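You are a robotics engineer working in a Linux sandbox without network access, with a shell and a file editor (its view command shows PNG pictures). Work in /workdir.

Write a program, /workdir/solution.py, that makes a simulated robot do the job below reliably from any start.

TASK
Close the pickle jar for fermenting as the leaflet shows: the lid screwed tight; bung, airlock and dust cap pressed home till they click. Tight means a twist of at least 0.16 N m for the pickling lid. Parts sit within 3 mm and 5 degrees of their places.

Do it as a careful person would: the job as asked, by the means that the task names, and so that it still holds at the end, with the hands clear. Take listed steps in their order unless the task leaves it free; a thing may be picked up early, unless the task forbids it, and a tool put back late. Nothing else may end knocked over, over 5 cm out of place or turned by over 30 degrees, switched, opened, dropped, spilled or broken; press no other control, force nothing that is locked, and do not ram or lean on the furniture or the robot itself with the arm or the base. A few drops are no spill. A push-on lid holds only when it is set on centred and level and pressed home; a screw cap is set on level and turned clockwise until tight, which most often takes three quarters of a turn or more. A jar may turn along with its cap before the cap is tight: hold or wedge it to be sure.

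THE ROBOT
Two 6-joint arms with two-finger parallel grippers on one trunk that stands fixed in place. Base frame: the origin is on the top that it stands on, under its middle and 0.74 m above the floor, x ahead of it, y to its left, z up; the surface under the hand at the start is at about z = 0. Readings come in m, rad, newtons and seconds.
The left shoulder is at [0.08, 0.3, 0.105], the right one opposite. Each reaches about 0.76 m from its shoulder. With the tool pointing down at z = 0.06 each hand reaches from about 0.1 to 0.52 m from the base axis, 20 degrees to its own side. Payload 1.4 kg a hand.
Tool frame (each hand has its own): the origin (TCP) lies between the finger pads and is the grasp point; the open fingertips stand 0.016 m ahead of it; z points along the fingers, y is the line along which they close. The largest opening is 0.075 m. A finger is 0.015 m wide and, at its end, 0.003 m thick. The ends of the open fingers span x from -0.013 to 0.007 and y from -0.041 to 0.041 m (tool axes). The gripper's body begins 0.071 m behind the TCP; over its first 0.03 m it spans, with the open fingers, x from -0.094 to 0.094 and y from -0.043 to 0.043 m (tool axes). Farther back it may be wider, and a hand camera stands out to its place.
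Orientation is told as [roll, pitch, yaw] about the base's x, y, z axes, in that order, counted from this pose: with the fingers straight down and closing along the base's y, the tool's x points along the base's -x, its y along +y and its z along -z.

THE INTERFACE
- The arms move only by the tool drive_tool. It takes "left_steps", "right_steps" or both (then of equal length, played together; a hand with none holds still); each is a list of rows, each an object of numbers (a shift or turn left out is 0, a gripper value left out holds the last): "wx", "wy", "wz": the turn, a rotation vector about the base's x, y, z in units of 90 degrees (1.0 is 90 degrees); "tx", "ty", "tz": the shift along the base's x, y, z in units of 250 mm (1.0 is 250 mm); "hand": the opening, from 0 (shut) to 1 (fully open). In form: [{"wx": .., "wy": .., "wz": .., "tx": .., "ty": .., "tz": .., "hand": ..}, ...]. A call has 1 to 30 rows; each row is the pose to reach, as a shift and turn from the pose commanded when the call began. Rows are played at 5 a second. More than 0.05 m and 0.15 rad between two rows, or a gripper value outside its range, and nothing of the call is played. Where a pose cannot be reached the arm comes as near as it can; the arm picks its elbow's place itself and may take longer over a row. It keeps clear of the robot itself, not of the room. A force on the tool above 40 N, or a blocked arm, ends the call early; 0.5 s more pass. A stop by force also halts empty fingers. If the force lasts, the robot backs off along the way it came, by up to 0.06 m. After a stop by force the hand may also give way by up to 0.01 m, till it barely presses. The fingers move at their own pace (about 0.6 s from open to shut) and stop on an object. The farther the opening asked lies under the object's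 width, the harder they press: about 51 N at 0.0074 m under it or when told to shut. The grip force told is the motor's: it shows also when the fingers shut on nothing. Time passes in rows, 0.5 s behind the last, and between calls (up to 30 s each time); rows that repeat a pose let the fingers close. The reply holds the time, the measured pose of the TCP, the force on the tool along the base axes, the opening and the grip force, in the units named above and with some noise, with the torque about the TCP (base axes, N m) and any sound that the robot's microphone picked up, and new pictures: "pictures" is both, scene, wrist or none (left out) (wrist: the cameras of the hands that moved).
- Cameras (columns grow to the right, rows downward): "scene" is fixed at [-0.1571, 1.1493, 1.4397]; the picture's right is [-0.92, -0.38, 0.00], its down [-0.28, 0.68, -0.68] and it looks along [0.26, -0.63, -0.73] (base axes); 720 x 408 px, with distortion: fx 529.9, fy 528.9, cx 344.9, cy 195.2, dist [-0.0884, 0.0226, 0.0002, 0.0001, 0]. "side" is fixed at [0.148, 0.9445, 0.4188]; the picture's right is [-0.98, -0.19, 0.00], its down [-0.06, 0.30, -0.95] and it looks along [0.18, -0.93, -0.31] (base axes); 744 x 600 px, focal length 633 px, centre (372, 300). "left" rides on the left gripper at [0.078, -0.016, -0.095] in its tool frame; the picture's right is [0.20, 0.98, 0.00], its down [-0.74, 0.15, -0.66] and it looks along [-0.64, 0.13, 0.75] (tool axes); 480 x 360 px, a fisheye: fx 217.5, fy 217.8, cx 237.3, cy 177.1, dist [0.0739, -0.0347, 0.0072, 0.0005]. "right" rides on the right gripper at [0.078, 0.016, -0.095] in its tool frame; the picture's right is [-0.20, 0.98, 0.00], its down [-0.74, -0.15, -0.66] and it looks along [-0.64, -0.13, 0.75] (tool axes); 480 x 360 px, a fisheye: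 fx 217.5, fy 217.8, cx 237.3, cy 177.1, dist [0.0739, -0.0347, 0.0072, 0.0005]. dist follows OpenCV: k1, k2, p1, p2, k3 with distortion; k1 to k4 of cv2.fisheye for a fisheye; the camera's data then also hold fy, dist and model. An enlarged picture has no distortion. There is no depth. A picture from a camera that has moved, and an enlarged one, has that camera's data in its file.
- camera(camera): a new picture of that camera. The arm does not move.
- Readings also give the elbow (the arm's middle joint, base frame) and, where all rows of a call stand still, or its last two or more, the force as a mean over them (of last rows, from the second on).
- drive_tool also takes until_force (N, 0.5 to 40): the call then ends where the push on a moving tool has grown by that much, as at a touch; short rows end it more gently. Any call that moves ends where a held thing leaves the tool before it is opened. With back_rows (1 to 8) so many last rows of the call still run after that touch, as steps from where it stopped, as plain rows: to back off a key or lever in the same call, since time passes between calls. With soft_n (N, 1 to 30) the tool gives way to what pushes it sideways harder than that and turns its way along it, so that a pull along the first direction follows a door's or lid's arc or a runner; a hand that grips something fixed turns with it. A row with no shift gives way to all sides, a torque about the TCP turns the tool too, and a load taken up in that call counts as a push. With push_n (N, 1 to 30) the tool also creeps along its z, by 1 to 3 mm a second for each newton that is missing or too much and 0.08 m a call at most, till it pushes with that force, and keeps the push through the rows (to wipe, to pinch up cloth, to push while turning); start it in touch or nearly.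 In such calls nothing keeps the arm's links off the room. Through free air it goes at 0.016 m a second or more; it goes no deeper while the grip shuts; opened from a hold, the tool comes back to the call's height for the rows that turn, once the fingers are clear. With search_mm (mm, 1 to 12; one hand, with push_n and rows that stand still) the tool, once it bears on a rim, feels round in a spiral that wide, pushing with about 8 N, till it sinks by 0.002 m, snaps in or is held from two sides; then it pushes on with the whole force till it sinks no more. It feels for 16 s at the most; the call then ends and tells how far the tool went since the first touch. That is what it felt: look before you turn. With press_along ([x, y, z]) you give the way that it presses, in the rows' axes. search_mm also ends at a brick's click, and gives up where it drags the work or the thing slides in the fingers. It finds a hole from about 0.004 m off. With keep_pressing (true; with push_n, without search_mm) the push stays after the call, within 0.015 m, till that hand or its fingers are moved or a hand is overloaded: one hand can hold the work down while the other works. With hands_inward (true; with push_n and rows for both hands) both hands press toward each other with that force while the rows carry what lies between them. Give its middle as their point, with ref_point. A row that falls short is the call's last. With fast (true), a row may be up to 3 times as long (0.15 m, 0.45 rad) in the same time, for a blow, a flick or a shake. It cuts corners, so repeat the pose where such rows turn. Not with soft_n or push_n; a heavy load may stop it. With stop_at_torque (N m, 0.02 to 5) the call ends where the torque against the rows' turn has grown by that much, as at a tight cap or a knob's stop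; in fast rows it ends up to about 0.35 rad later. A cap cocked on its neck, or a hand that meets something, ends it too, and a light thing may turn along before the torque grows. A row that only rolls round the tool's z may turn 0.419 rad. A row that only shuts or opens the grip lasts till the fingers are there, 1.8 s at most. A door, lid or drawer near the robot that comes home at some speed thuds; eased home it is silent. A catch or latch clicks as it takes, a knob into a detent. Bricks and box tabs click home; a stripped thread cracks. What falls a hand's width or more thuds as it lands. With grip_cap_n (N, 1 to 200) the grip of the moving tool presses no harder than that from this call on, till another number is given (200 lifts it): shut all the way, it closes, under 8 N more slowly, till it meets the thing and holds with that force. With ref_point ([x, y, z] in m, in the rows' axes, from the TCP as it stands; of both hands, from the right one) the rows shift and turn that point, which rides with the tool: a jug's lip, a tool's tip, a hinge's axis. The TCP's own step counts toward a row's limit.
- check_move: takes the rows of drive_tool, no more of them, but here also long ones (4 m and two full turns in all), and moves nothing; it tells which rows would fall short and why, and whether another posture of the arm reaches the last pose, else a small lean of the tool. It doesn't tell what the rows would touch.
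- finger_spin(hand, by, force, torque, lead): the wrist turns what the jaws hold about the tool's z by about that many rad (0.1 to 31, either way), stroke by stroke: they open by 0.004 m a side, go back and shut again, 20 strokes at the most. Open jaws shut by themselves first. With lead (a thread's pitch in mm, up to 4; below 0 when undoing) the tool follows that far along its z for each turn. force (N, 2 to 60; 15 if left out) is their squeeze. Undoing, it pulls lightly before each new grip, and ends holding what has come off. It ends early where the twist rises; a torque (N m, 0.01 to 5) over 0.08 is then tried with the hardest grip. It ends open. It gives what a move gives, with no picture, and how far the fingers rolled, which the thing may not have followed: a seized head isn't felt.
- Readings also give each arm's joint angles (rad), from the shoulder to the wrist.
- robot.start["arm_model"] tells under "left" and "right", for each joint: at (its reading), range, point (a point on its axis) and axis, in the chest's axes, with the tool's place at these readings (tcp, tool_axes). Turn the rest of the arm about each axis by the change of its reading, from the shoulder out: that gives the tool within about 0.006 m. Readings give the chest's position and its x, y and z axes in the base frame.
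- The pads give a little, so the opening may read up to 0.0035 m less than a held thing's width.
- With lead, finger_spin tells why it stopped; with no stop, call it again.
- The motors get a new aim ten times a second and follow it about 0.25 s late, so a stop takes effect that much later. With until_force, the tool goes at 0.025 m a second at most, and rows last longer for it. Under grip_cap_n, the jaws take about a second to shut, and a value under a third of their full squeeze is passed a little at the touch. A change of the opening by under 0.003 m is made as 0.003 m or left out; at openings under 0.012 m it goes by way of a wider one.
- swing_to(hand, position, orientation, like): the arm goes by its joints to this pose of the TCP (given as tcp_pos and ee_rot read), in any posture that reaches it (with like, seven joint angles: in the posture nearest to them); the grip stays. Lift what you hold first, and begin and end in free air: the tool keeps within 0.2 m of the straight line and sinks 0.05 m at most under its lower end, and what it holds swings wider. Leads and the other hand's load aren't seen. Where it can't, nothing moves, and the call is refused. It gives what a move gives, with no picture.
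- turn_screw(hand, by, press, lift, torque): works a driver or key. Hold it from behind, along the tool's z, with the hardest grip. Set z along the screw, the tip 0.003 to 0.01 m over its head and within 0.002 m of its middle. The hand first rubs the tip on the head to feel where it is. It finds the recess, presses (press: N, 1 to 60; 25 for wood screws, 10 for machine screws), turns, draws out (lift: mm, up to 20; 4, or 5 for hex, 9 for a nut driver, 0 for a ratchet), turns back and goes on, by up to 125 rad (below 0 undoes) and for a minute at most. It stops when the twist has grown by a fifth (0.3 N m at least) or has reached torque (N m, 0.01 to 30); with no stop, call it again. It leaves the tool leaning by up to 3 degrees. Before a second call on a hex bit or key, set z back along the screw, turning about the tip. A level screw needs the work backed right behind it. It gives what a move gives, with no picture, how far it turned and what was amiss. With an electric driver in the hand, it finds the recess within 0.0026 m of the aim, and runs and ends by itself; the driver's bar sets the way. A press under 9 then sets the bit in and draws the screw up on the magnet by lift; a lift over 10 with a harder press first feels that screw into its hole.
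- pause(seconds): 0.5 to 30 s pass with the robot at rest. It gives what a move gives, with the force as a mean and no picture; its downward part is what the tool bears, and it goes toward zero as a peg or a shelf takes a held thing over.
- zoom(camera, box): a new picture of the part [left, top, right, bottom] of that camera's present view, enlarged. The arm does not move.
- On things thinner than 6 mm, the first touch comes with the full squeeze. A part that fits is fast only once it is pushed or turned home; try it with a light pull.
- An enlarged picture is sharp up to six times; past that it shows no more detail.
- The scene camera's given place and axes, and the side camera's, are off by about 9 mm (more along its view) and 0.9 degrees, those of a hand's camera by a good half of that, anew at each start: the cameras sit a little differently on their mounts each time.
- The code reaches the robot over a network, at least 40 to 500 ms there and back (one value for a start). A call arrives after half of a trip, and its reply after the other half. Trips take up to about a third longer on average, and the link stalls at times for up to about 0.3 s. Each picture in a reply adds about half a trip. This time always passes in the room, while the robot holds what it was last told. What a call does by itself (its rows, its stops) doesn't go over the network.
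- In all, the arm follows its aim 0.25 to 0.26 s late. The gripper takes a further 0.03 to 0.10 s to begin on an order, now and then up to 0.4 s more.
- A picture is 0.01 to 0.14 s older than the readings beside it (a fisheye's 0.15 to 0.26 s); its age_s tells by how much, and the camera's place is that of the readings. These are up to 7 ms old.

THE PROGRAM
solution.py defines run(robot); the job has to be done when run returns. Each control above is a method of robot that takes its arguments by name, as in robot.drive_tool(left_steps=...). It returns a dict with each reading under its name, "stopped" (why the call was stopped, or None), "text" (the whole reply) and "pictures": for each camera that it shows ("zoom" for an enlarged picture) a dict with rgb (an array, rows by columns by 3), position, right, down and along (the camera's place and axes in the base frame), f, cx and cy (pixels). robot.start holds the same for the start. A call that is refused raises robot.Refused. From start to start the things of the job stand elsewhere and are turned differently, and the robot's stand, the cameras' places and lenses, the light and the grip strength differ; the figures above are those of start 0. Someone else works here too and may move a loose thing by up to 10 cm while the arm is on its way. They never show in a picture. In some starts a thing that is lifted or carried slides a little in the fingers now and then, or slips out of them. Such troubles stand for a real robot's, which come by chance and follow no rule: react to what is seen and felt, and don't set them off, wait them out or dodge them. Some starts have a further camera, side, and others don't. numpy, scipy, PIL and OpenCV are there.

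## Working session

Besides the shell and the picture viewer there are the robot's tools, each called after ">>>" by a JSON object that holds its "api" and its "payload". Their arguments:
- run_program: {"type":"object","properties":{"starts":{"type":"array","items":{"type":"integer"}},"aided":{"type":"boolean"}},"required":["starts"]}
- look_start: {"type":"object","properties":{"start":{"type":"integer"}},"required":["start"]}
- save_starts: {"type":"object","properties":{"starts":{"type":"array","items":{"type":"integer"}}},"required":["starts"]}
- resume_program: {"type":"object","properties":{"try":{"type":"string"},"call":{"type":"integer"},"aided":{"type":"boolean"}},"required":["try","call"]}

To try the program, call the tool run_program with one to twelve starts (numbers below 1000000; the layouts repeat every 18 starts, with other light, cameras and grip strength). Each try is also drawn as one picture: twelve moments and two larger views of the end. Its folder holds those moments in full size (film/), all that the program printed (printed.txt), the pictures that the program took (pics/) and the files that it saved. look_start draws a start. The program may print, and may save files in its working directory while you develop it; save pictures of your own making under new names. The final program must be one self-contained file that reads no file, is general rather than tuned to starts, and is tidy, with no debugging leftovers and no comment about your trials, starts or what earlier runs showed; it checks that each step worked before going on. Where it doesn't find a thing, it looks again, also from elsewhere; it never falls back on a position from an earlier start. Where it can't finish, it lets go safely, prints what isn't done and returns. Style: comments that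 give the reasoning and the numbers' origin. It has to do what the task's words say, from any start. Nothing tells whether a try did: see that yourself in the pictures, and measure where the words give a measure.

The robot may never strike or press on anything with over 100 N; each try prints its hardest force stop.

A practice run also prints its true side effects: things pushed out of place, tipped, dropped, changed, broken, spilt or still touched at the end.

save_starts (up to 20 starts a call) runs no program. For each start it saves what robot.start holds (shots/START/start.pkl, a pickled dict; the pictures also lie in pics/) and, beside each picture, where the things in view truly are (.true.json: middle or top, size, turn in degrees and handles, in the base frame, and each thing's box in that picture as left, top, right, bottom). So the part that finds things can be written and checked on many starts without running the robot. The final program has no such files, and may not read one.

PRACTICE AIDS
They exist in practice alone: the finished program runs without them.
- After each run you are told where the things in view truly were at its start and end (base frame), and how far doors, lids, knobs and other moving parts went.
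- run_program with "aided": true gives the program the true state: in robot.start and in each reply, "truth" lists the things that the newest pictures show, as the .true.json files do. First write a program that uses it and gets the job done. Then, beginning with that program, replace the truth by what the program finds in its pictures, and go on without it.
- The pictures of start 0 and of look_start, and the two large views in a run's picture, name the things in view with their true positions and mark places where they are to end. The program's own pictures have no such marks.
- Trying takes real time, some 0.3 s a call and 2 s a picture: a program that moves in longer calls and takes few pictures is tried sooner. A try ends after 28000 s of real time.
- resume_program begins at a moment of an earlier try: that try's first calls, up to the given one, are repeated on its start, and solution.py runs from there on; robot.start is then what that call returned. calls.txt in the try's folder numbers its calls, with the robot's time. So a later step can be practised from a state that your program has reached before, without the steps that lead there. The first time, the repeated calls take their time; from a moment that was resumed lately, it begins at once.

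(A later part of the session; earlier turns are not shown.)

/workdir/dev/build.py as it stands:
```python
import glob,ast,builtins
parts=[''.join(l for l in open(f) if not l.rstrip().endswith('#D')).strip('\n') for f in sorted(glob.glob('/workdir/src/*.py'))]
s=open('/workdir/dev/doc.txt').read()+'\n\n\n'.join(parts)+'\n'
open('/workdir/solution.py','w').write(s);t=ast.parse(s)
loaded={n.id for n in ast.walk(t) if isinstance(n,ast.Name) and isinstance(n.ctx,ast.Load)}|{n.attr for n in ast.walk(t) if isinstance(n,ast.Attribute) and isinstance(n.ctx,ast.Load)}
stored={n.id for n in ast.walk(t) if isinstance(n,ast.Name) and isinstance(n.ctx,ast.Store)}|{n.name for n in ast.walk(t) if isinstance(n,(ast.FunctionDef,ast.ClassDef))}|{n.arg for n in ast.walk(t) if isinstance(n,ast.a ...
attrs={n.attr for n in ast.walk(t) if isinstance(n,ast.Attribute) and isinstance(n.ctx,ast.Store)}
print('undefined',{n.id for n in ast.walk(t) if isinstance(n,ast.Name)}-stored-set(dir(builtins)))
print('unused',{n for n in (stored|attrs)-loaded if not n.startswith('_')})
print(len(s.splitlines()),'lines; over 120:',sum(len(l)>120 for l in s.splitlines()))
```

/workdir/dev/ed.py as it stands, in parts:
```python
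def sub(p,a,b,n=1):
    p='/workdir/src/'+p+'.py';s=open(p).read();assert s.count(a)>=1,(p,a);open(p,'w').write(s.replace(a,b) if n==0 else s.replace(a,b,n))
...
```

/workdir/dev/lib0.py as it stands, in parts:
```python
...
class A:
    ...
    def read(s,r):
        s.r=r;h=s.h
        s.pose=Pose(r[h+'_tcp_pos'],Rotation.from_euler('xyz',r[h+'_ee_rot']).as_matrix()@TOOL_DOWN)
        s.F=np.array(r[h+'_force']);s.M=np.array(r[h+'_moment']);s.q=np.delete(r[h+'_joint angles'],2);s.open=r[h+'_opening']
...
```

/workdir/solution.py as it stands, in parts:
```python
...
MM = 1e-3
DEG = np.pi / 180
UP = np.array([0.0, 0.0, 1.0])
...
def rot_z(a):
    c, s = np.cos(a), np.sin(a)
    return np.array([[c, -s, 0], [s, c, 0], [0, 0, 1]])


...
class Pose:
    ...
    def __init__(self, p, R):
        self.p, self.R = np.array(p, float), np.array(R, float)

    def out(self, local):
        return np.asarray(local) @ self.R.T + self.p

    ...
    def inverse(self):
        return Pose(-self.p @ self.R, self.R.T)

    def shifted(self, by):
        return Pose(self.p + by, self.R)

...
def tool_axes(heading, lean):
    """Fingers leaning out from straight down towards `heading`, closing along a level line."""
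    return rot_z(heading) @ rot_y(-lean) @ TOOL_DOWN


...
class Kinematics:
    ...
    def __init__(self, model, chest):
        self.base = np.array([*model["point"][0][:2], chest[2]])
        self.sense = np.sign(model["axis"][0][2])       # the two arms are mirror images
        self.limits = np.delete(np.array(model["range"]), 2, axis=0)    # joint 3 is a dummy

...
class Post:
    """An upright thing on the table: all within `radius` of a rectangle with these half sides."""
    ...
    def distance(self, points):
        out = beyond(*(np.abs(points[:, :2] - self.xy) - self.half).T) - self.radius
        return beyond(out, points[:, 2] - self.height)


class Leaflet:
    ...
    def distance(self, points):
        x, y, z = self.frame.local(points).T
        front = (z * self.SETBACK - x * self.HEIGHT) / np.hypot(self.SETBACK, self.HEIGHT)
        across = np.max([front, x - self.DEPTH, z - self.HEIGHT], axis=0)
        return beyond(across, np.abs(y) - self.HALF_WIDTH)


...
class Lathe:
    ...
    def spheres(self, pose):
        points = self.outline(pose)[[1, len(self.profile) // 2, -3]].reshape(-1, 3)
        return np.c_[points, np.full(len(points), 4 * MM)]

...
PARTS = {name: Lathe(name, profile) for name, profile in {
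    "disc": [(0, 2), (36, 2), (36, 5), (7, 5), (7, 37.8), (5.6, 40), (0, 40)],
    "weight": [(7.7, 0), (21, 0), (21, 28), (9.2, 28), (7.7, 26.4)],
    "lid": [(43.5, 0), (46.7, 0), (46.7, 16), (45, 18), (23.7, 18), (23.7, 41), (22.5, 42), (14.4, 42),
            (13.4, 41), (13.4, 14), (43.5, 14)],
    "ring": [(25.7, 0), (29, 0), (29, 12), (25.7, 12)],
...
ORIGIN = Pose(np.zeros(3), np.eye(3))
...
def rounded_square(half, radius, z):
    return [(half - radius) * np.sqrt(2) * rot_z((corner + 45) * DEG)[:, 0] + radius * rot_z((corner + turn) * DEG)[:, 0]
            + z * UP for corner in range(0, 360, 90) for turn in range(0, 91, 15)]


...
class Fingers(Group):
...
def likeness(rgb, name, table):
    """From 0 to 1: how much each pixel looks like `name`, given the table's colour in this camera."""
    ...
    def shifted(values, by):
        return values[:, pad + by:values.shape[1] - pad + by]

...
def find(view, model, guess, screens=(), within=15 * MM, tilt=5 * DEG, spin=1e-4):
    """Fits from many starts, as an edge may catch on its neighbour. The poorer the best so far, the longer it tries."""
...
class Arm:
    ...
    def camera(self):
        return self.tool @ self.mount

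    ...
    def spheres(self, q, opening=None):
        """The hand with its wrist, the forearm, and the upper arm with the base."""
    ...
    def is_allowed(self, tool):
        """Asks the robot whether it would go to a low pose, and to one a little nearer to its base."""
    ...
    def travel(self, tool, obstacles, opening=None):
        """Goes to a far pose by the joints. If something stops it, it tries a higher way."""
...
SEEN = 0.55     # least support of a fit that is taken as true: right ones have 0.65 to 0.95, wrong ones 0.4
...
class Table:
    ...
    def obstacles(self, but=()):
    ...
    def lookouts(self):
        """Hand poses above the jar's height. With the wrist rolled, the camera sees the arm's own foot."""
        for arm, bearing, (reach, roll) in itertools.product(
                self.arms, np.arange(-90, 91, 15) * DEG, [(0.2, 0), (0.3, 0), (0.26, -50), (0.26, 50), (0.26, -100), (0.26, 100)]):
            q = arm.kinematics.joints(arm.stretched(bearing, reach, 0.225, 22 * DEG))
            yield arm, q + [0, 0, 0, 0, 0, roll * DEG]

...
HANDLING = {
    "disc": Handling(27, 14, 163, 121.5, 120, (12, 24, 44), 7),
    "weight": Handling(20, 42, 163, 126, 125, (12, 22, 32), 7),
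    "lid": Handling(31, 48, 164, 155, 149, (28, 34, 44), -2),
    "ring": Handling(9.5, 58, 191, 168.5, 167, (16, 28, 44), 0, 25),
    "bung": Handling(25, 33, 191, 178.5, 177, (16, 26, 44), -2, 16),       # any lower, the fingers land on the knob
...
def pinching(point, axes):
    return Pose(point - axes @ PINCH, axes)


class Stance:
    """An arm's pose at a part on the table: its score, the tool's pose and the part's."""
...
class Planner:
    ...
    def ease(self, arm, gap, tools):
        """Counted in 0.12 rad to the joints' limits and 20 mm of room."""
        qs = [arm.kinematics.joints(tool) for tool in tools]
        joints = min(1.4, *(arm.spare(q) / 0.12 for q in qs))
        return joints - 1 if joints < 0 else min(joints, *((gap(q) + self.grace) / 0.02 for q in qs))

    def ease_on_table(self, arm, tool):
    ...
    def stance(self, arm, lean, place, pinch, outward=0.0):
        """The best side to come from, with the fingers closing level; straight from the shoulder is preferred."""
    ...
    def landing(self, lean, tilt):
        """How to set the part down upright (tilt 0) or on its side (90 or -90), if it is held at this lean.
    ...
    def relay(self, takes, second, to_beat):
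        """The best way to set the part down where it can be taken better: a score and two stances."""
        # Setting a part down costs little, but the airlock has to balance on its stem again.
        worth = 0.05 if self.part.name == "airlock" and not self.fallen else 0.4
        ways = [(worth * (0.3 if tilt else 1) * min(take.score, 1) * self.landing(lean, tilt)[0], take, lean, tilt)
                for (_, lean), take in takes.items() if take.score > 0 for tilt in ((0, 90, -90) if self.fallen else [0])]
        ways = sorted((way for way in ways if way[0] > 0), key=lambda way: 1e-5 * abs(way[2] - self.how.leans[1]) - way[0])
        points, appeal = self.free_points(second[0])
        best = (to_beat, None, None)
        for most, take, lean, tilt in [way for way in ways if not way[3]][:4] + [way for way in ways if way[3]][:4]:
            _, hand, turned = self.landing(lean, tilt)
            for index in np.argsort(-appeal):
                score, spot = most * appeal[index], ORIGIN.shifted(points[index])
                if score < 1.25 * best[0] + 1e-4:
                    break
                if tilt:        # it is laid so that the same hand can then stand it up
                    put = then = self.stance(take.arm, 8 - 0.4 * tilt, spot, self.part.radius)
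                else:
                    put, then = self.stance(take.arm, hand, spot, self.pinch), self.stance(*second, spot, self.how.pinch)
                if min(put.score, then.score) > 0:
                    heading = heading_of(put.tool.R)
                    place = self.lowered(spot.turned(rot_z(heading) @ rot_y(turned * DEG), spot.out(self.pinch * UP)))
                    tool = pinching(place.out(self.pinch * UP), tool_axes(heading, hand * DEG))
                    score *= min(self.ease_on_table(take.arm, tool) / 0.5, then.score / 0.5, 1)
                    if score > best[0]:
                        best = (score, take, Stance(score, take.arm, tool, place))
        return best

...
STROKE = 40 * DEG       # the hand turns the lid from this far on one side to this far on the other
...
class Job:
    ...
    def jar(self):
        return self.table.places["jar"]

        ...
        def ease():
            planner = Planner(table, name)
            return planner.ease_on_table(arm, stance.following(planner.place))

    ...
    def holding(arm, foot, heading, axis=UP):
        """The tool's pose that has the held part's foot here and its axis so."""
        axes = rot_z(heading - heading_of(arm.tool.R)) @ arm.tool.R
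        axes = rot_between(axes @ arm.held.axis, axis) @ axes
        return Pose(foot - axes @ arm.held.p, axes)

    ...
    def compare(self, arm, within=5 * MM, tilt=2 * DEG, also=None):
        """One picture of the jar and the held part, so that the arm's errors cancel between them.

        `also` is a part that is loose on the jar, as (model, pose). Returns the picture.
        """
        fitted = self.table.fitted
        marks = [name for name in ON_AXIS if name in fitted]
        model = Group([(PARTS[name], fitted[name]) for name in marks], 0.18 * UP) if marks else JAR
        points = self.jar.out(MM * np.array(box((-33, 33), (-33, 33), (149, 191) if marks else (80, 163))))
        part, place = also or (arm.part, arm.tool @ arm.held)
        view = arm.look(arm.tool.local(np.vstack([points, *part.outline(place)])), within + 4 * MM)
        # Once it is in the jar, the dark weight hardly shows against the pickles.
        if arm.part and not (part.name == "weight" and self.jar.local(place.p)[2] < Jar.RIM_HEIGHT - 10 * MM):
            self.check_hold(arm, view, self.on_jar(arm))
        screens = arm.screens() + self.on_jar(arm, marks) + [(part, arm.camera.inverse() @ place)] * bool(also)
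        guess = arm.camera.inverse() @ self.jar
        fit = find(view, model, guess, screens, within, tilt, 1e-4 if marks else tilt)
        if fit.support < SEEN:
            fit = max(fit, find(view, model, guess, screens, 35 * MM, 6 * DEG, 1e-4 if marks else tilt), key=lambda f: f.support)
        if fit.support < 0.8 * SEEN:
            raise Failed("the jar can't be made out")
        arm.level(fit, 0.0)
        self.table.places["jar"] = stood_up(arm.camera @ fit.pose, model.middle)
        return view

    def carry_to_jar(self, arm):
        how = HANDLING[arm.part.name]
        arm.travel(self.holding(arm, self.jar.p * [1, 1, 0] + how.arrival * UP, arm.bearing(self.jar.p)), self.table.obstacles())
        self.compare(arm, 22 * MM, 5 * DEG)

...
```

```bash
cd /workdir && sed -n 231,440p src/i_job.py
```

```text
        pinch = arm.held.local(PINCH)
        if np.hypot(*pinch[:2]) > 5 * MM or pinch[2] > arm.part.height + 3 * MM:
            return      # it has slid too far and needs a new grasp
        for attempt in range(3):
            if attempt and not self.comes_loose(arm):
                self.ear.due = 0
            if self.ear.due == 0:
                break
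            for force in (6, 11, 15, 19, 22, 25, 28, 31):
                if arm.push(force) or self.ear.due == 0:
                    break
            for force in (force, 0.7 * force, 0.4 * force, 3):
                arm.push(force)
        arm.push(0)     # under load the hand would spring as it opens

    @staticmethod
    def comes_loose(arm):
        """A light pull. A fit that is loose comes up with it, which it has to before it can click anew."""
        height = arm.tool.p[2]
        for force in (-1, -2, -3, -3, -4):
            arm.push(force)
            if arm.tool.p[2] > height + 4 * MM:     # the joints' play makes up to 2.5 mm
                return True
        return False

    def screw(self, arm, lid):
        """Turns the lid clockwise, stroke by stroke, till it stops the hand twice, and returns its pose then.

        The tray holds the square jar.
        """
        how, part = HANDLING["lid"], PARTS["lid"]
        bearing, lean = arm.bearing(self.jar.p), np.clip(lean_of(arm.tool.R), 30 * DEG, 44 * DEG)

        def sweep(to, step):
            now = heading_of(rot_z(-bearing) @ arm.tool.R)
            return [arm.reading_for(pinching(lid.out(how.pinch * UP), tool_axes(bearing + twist, lean)))
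                    for twist in np.linspace(now, to, 2 + int(abs(to - now) / step))[1:]]

        stops = 0
        for _ in range(14):
            arm.drive(sweep(STROKE * (stops < 2), 6 * DEG))
            view = arm.look(part.outline(arm.tool.inverse() @ lid).reshape(-1, 3), 10 * MM)
            fit = find(view, part, arm.camera.inverse() @ lid, arm.screens(), 8 * MM, 3 * DEG)
            lid = arm.camera @ fit.pose
            note('STROKE sup', fit.support, (lid.p - self.jar.p) / MM, (arm.camera @ fit.pose).axis[:2] / DEG, tr('lid', 'jar')); show(view, [(part, fit.pose, arm.screens())], 'stroke', arm=arm)  #D
            self.tight = stops == 2
            if self.tight:
                return lid
            arm.line(sweep(STROKE, 6 * DEG)[-1])
            if fit.support < 0.8 * SEEN or not self.close_on(arm, "lid", lid, 25):
                raise Failed("the lid is no longer on the jar's neck")
            # The thread runs at 0.05 N m, so 0.35 more is well over the 0.16 asked for.
            stopped = arm.drive(sweep(-STROKE, 5 * DEG), stop_at_torque=0.35)
            self.let_go(arm, 16 * MM)
            stops = stops + 1 if stopped and "torque" in stopped else 0
        raise Failed("the lid doesn't get tight")

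    def withdraw(self, arm, name):
        how = HANDLING[name]
        above = self.jar.out((how.arrival + how.pinch) * UP)
        arm.rise(max(above[2] - arm.tool.out(PINCH)[2], 0))
        if np.linalg.norm(arm.tool.out(PINCH) - above) > 0.025:
            arm.travel(pinching(above, tool_axes(arm.bearing(above), lean_of(arm.tool.R))), self.table.obstacles())

    def inspect(self, arm, name, within):
        """Looks where on the jar a loose part is, if need be from three sides, and returns its pose."""
        how, part = HANDLING[name], PARTS[name]
        for turn in (0, 30, -60):
            if turn:
                arm.travel(arm.tool.turned(rot_z(turn * DEG), self.jar.p), self.table.obstacles())
            view = self.compare(arm, within, also=(part, self.jar.shifted(how.seat * UP)))
            screens = arm.screens() + self.on_jar(arm)
            home, higher = (arm.camera.inverse() @ self.jar.shifted(z * UP)
                            for z in (how.seat, (how.seat + how.entry) / 2))
            if name == "bell":      # only a sliver shows, too little to search with
                fit = fit_edges(view, part, home, screens, 12, 2 * MM, DEG)
            else:
                fit = find(view, part, home, screens, 5 * MM, 3 * DEG)
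            if fit.support < SEEN or not has_colour(view, part, fit.pose, screens):
                fit = find(view, part, higher, screens, 30 * MM, 15 * DEG)
                note('WIDE INSPECT')  #D
            seen = self.jar.inverse() @ arm.camera @ fit.pose; note('INSPECT', name, 'sup', fit.support, fit.count, seen.p / MM, seen.axis[:2] / DEG, 'due', self.ear.due, tr(name)); show(view, [(part, fit.pose, screens)], name + '_done', arm=arm)  #D
            if fit.support >= SEEN and has_colour(view, part, fit.pose, screens):
                return arm.camera @ fit.pose
        raise Dropped(f"the {name} isn't on the jar")

    def put_in(self, arm):
        """Brings the held part to its place, makes it fast and lets go. Returns its pose as seen afterwards."""
        name = arm.part.name
        try:
            if apart(arm.tool, self.jar) > 0.04:
                self.carry_to_jar(arm)
            self.insert(arm)
            if name in CLICKING:
                self.press(arm)
            place = arm.tool @ arm.held
            self.let_go(arm, 7 * MM if name == "weight" else 14 * MM)       # the jar's mouth is narrow
            if name == "lid":
                place = self.screw(arm, place)
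        except Dropped:
            note('DROPPED', name, (arm.tool.p - self.jar.p) / MM); keep(self, name + '_dropped')  #D
            if apart(arm.tool, self.jar) > 0.08:
                raise
            arm.grip(HANDLING[name].width + 6 * MM)     # it may have fallen onto the jar, or even into its place
            self.withdraw(arm, name)
            return self.inspect(arm, name, 22 * MM)
        self.withdraw(arm, name)
        return place if name == "lid" else self.inspect(arm, name, 8 * MM)

    def is_home(self, name, off, tilt, strictly):
        """The task allows 3 mm and 5 degrees; the pictures are good to about 0.5 mm and 1 degree."""
        if name == "bell":      # the cup centres it
            return np.linalg.norm(off) < 7 * MM
        if name == "lid" and not self.tight:
            return False
        if name in CLICKING and off[2] > 1.2 * MM:      # before its click, it stands 1.5 to 2 mm proud
            self.ear.due = max(self.ear.due, 1)
        if name in IN_BRINE and np.linalg.norm(off[:2]) > (1.6 if strictly else 2.4) * MM:      # the glass adds doubt
            return False
        return abs(off[2]) < 2.4 * MM and tilt < 4 * DEG and not (name in CLICKING and self.ear.due)

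    def take_again(self, arm, name, place):
        """Takes hold of a part on the jar, with the lean nearest to the present one that the wrist allows."""
        how, tipped = HANDLING[name], rot_between(UP, place.axis)
        leans = np.arange(how.leans[0], how.leans[2] + 1) * DEG
        for lean in sorted(leans, key=lambda lean: abs(lean - lean_of(arm.tool.R))):
            grasp = pinching(place.out(how.pinch * UP), tipped @ tool_axes(arm.bearing(self.jar.p), lean))
            over = grasp.shifted(25 * MM * UP)
            if arm.spare(arm.kinematics.joints(over)) > 0:
                arm.grip(how.width + (6 if name == "weight" else 14) * MM)
                arm.reach(over, **GENTLY)
                arm.reach(grasp, **GENTLY)
                if not self.close_on(arm, name, place):
                    self.withdraw(arm, name)
                return

    def make_fast(self, arm):
        """Puts the held part in its place and checks it. While it isn't home, it is taken hold of again."""
        name, how, middle = arm.part.name, HANDLING[arm.part.name], arm.part.middle
        place = None
        for attempt in range(6):
            if place:
                self.take_again(arm, name, place)
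            place = self.put_in(arm) if arm.part else self.inspect(arm, name, 8 * MM)
            off = self.jar.local(place.out(middle)) - middle - how.seat * UP
            if self.is_home(name, off, place.tilt, strictly=attempt < 2):
                self.table.fitted[name] = ORIGIN.shifted(how.seat * UP + off * [1, 1, 0] * (name not in ON_AXIS))
                return
            note('RETAKE', name, off / MM)  #D
        raise Failed(f"the {name} doesn't sit right")

    def plan(self, name):
        """If a part seems out of every hand's reach, it is looked for once more: it may have been misjudged."""
        try:
            return Planner(self.table, name).choose()
        except Failed:
            note('REPLAN', name)  #D
            self.table.search([name], self.table.places.pop(name).p)
            return Planner(self.table, name).choose()

    def fit(self, name):
        self.ear.due += name in CLICKING
        for _ in range(14):
            take, put = self.plan(name)
            arm = take.arm
            try:
                if self.pick(name, take) and put:
                    self.set_down(put)
                elif arm.part:
                    self.make_fast(arm)
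                    keep(self, name + '_done')  #D
                    return
            except Dropped:
                note('DROPPED', name); keep(self, name + '_dropped')  #D
                arm.grip(WIDEST)
                self.robot.pause(seconds=3)     # it may still be rolling
                self.look_again(arm, name, arm.tool.p)
            except (Failed, self.robot.Refused) as failure:
                if not arm.part:
                    raise
                print(f"Putting the {name} back to start afresh: {failure}.")
                arm.rise(0.05)
                self.set_down(take)
        raise Failed(f"the {name} couldn't be brought to the jar")

    def finish(self):
        """Leaves both hands empty and clear of the work."""
        for arm in self.arms:
            try:
                if arm.part:
                    arm.reach(arm.tool.shifted(-arm.tool.p[2] * UP), step=4 * MM, until_force=4)
                    self.let_go(arm, 20 * MM)
                    arm.rise(0.08)
                self.park(arm)
            except (Failed, self.robot.Refused) as failure:
                print(f"The {arm.side} hand stays where it is: {failure}.")


def run(robot):
    robot = Proxy(robot)  #D
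    job = Job(robot)
    try:
        job.survey()
        keep(job, 'survey')  #D
        for name in PARTS:
            job.fit(name)
        print("The jar is closed: the lid is tight, and the bung, the airlock and the cap are home.")
    except (Failed, robot.Refused) as failure:
        print(f"Stopped, as {failure}. Not fitted: {', '.join(name for name in PARTS if name not in job.table.fitted)}.")
    job.finish()
```

```bash
cd /workdir && cat dev/ed.py && for f in src/*.py; do awk 'length>120 && !/#D$/{print FILENAME": "FNR": "$0}' $f; done
```

```text
def sub(p,a,b,n=1):
    p='/workdir/src/'+p+'.py';s=open(p).read();assert s.count(a)>=1,(p,a);open(p,'w').write(s.replace(a,b) if n==0 else s.replace(a,b,n))
def cut(p,a,b,new=''):
    p='/workdir/src/'+p+'.py';s=open(p).read();i=s.index(a);j=s.index(b,i) if b else len(s);open(p,'w').write(s[:i]+new+s[j:])
src/d_fit.py: 23:     return [(half - radius) * np.sqrt(2) * rot_z((corner + 45) * DEG)[:, 0] + radius * rot_z((corner + turn) * DEG)[:, 0]
src/d_fit.py: 66:         super().__init__([(solid, ORIGIN.shifted([0, sign * opening / 2, 0])) for sign, solid in self.SOLIDS], [0, 0, 0])
src/d_fit.py: 230:                 maps[name] = cv2.GaussianBlur(np.dstack([likeness(view.smooth, name, view.table), view.rgb]), (0, 0), 0.7 * stride)
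src/e_arm.py: 244:         """How far the gripper's body stays outside the zone in which the robot may refuse a pose as too near its base."""
src/g_table.py: 36:                 posts.append(Post(middle, np.linalg.norm((points - middle)[..., :2], axis=-1).max(), points[..., 2].max()))
src/g_table.py: 43:             posts += [Post(at, PARTS[name].radius, pose.p[2] + PARTS[name].height) for name, pose in self.fitted.items()]
src/g_table.py: 97:                     self.places[name] = known.shifted((place.p - known.out(middle)) * [1, 1, 0]) if name in self.tumbled else place
src/g_table.py: 107:                 self.arms, np.arange(-90, 91, 15) * DEG, [(0.2, 0), (0.3, 0), (0.26, -50), (0.26, 50), (0.26, -100), (0.26, 100)]):
src/g_table.py: 119:         behind = (along > 0.05) & (along < distance[:, None]) & (away ** 2 - along ** 2 < (spheres[:, 3] + 0.08 * away) ** 2)
src/h_plan.py: 103:                 best = max(best, Stance(self.ease_on_table(arm, tool) * liking, arm, tool, place), key=lambda s: s.score)
src/h_plan.py: 108:         stops = [(how.arrival, 0), (how.rest, 0)] + [(how.seat, -STROKE), (how.rest, STROKE)] * (self.part.name == "lid")
src/h_plan.py: 110:             pinching(jar + (z + how.pinch) * UP, tool_axes(arm.bearing(jar) + twist, lean * DEG)) for z, twist in stops])
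src/h_plan.py: 127:         """Points between the shoulders, where there is sure to be table, and how well each suits the part and this arm."""
src/h_plan.py: 140:                 for (_, lean), take in takes.items() if take.score > 0 for tilt in ((0, 90, -90) if self.fallen else [0])]
src/h_plan.py: 141:         ways = sorted((way for way in ways if way[0] > 0), key=lambda way: 1e-5 * abs(way[2] - self.how.leans[1]) - way[0])
src/h_plan.py: 153:                     put, then = self.stance(take.arm, hand, spot, self.pinch), self.stance(*second, spot, self.how.pinch)
src/h_plan.py: 187:                 refused = [(stance.arm, stance.tool) for stance in way if stance and not stance.arm.is_allowed(stance.tool)]
src/i_job.py: 178:             fit = max(fit, find(view, model, guess, screens, 35 * MM, 6 * DEG, 1e-4 if marks else tilt), key=lambda f: f.support)
src/i_job.py: 190:         arm.travel(self.holding(arm, self.jar.p * [1, 1, 0] + how.arrival * UP, arm.bearing(self.jar.p)), self.table.obstacles())
src/i_job.py: 439:         print(f"Stopped, as {failure}. Not fitted: {', '.join(name for name in PARTS if name not in job.table.fitted)}.")
```

```bash
cd /workdir && cp -r src dev/src_bak_039 && cat > /tmp/e.py <<'EOF'
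exec(open('/workdir/dev/ed.py').read())
sub('d_fit','''    return [(half - radius) * np.sqrt(2) * rot_z((corner + 45) * DEG)[:, 0] + radius * rot_z((corner + turn) * DEG)[:, 0]
            + z * UP for corner in range(0, 360, 90) for turn in range(0, 91, 15)]''',
'''    arc = [[half - radius, half - radius, z] + radius * rot_z(turn * DEG)[:, 0] for turn in range(0, 91, 15)]
    return [rot_z(corner * DEG) @ point for corner in range(0, 360, 90) for point in arc]''')
sub('d_fit','''        super().__init__([(solid, ORIGIN.shifted([0, sign * opening / 2, 0])) for sign, solid in self.SOLIDS], [0, 0, 0])''',
'''        members = [(solid, ORIGIN.shifted([0, sign * opening / 2, 0])) for sign, solid in self.SOLIDS]
        super().__init__(members, [0, 0, 0])''')
sub('d_fit','''                maps[name] = cv2.GaussianBlur(np.dstack([likeness(view.smooth, name, view.table), view.rgb]), (0, 0), 0.7 * stride)''',
'''                layers = np.dstack([likeness(view.smooth, name, view.table), view.rgb])
                maps[name] = cv2.GaussianBlur(layers, (0, 0), 0.7 * stride)''')
sub('e_arm','''"""How far the gripper's body stays outside the zone in which the robot may refuse a pose as too near its base."""''',
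'''"""How far the gripper's body stays outside the zone where the robot may refuse a pose as too near its base."""''')
sub('g_table','''                posts.append(Post(middle, np.linalg.norm((points - middle)[..., :2], axis=-1).max(), points[..., 2].max()))''',
'''                radius = np.linalg.norm((points - middle)[..., :2], axis=-1).max()
                posts.append(Post(middle, radius, points[..., 2].max()))''')
sub('g_table','''            posts += [Post(at, PARTS[name].radius, pose.p[2] + PARTS[name].height) for name, pose in self.fitted.items()]''',
'''            posts += [Post(at, PARTS[name].radius, pose.p[2] + PARTS[name].height)
                      for name, pose in self.fitted.items()]''')
sub('g_table','''                    self.places[name] = known.shifted((place.p - known.out(middle)) * [1, 1, 0]) if name in self.tumbled else place
''','''                    if name in self.tumbled:        # a blob doesn't tell how it lies
                        place = known.shifted((place.p - known.out(middle)) * [1, 1, 0])
                    self.places[name] = place
''')
sub('g_table','''        for arm, bearing, (reach, roll) in itertools.product(
                self.arms, np.arange(-90, 91, 15) * DEG, [(0.2, 0), (0.3, 0), (0.26, -50), (0.26, 50), (0.26, -100), (0.26, 100)]):''',
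'''        postures = [(0.2, 0), (0.3, 0), (0.26, -50), (0.26, 50), (0.26, -100), (0.26, 100)]
        for arm, bearing, (reach, roll) in itertools.product(self.arms, np.arange(-90, 91, 15) * DEG, postures):''')
sub('g_table','''        behind = (along > 0.05) & (along < distance[:, None]) & (away ** 2 - along ** 2 < (spheres[:, 3] + 0.08 * away) ** 2)
        quality *= ~behind.any(axis=1)''',
'''        in_line = away ** 2 - along ** 2 < (spheres[:, 3] + 0.08 * away) ** 2
        quality *= ~(in_line & (along > 0.05) & (along < distance[:, None])).any(axis=1)''')
sub('h_plan','''                best = max(best, Stance(self.ease_on_table(arm, tool) * liking, arm, tool, place), key=lambda s: s.score)''',
'''                score = self.ease_on_table(arm, tool) * liking
                if score > best.score:
                    best = Stance(score, arm, tool, place)''')
sub('h_plan','''        stops = [(how.arrival, 0), (how.rest, 0)] + [(how.seat, -STROKE), (how.rest, STROKE)] * (self.part.name == "lid")
        return self.ease(arm, self.at_jar[arm], [
            pinching(jar + (z + how.pinch) * UP, tool_axes(arm.bearing(jar) + twist, lean * DEG)) for z, twist in stops])''',
'''        stops = [(how.arrival, 0), (how.rest, 0)]
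        if self.part.name == "lid":
            stops += [(how.seat, -STROKE), (how.rest, STROKE)]
        tools = [pinching(jar + (z + how.pinch) * UP, tool_axes(arm.bearing(jar) + twist, lean * DEG))
                 for z, twist in stops]
        return self.ease(arm, self.at_jar[arm], tools)''')
sub('h_plan','''"""Points between the shoulders, where there is sure to be table, and how well each suits the part and this arm."""''',
'''"""Points between the shoulders, where there is sure to be table, and how well each suits part and arm."""''')
sub('h_plan','''        ways = [(worth * (0.3 if tilt else 1) * min(take.score, 1) * self.landing(lean, tilt)[0], take, lean, tilt)
                for (_, lean), take in takes.items() if take.score > 0 for tilt in ((0, 90, -90) if self.fallen else [0])]
        ways = sorted((way for way in ways if way[0] > 0), key=lambda way: 1e-5 * abs(way[2] - self.how.leans[1]) - way[0])''',
'''        tilts = (0, 90, -90) if self.fallen else [0]
        ways = [(worth * (0.3 if tilt else 1) * min(take.score, 1) * self.landing(lean, tilt)[0], take, lean, tilt)
                for (_, lean), take in takes.items() if take.score > 0 for tilt in tilts]
        ways = sorted((way for way in ways if way[0] > 0),
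                      key=lambda way: 1e-5 * abs(way[2] - self.how.leans[1]) - way[0])      # the lean breaks ties''')
sub('h_plan','''                    put, then = self.stance(take.arm, hand, spot, self.pinch), self.stance(*second, spot, self.how.pinch)''',
'''                    put = self.stance(take.arm, hand, spot, self.pinch)
                    then = self.stance(*second, spot, self.how.pinch)''')
sub('h_plan','''                refused = [(stance.arm, stance.tool) for stance in way if stance and not stance.arm.is_allowed(stance.tool)]''',
'''                refused = [(stance.arm, stance.tool) for stance in way
                           if stance and not stance.arm.is_allowed(stance.tool)]''')
sub('i_job','''        guess = arm.camera.inverse() @ self.jar
        fit = find(view, model, guess, screens, within, tilt, 1e-4 if marks else tilt)
        if fit.support < SEEN:
            fit = max(fit, find(view, model, guess, screens, 35 * MM, 6 * DEG, 1e-4 if marks else tilt), key=lambda f: f.support)''',
'''        guess, spin = arm.camera.inverse() @ self.jar, 1e-4 if marks else tilt
        fit = find(view, model, guess, screens, within, tilt, spin)
        if fit.support < SEEN:
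            fit = max(fit, find(view, model, guess, screens, 35 * MM, 6 * DEG, spin), key=lambda fit: fit.support)''')
sub('i_job','''        how = HANDLING[arm.part.name]
        arm.travel(self.holding(arm, self.jar.p * [1, 1, 0] + how.arrival * UP, arm.bearing(self.jar.p)), self.table.obstacles())''',
'''        foot = self.jar.p * [1, 1, 0] + HANDLING[arm.part.name].arrival * UP
        arm.travel(self.holding(arm, foot, arm.bearing(self.jar.p)), self.table.obstacles())''')
sub('i_job','''        print(f"Stopped, as {failure}. Not fitted: {', '.join(name for name in PARTS if name not in job.table.fitted)}.")''',
'''        missing = ", ".join(name for name in PARTS if name not in job.table.fitted)
        print(f"Stopped, as {failure}. Not fitted: {missing}.")''')
EOF
python /tmp/e.py && python dev/build.py && python - <<'EOF'
import numpy as np
exec(open('/workdir/solution.py').read())
def old(half, radius, z):
    return [(half - radius) * np.sqrt(2) * rot_z((corner + 45) * DEG)[:, 0] + radius * rot_z((corner + turn) * DEG)[:, 0]
            + z * UP for corner in range(0, 360, 90) for turn in range(0, 91, 15)]
print(np.abs(np.array(old(45.9,18.2,40))-np.array(rounded_square(45.9,18.2,40))).max())
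EOF
cp solution.py dev/built_039.py; grep -n -i -E '#.*(trial|start|run|earlier|seen in|was )' solution.py
```

```text
undefined {'failure'}
unused set()
1909 lines; over 120: 0
1.4210854715202004e-14
1759:            # The thread runs at 0.05 N m, so 0.35 more is well over the 0.16 asked for.
```

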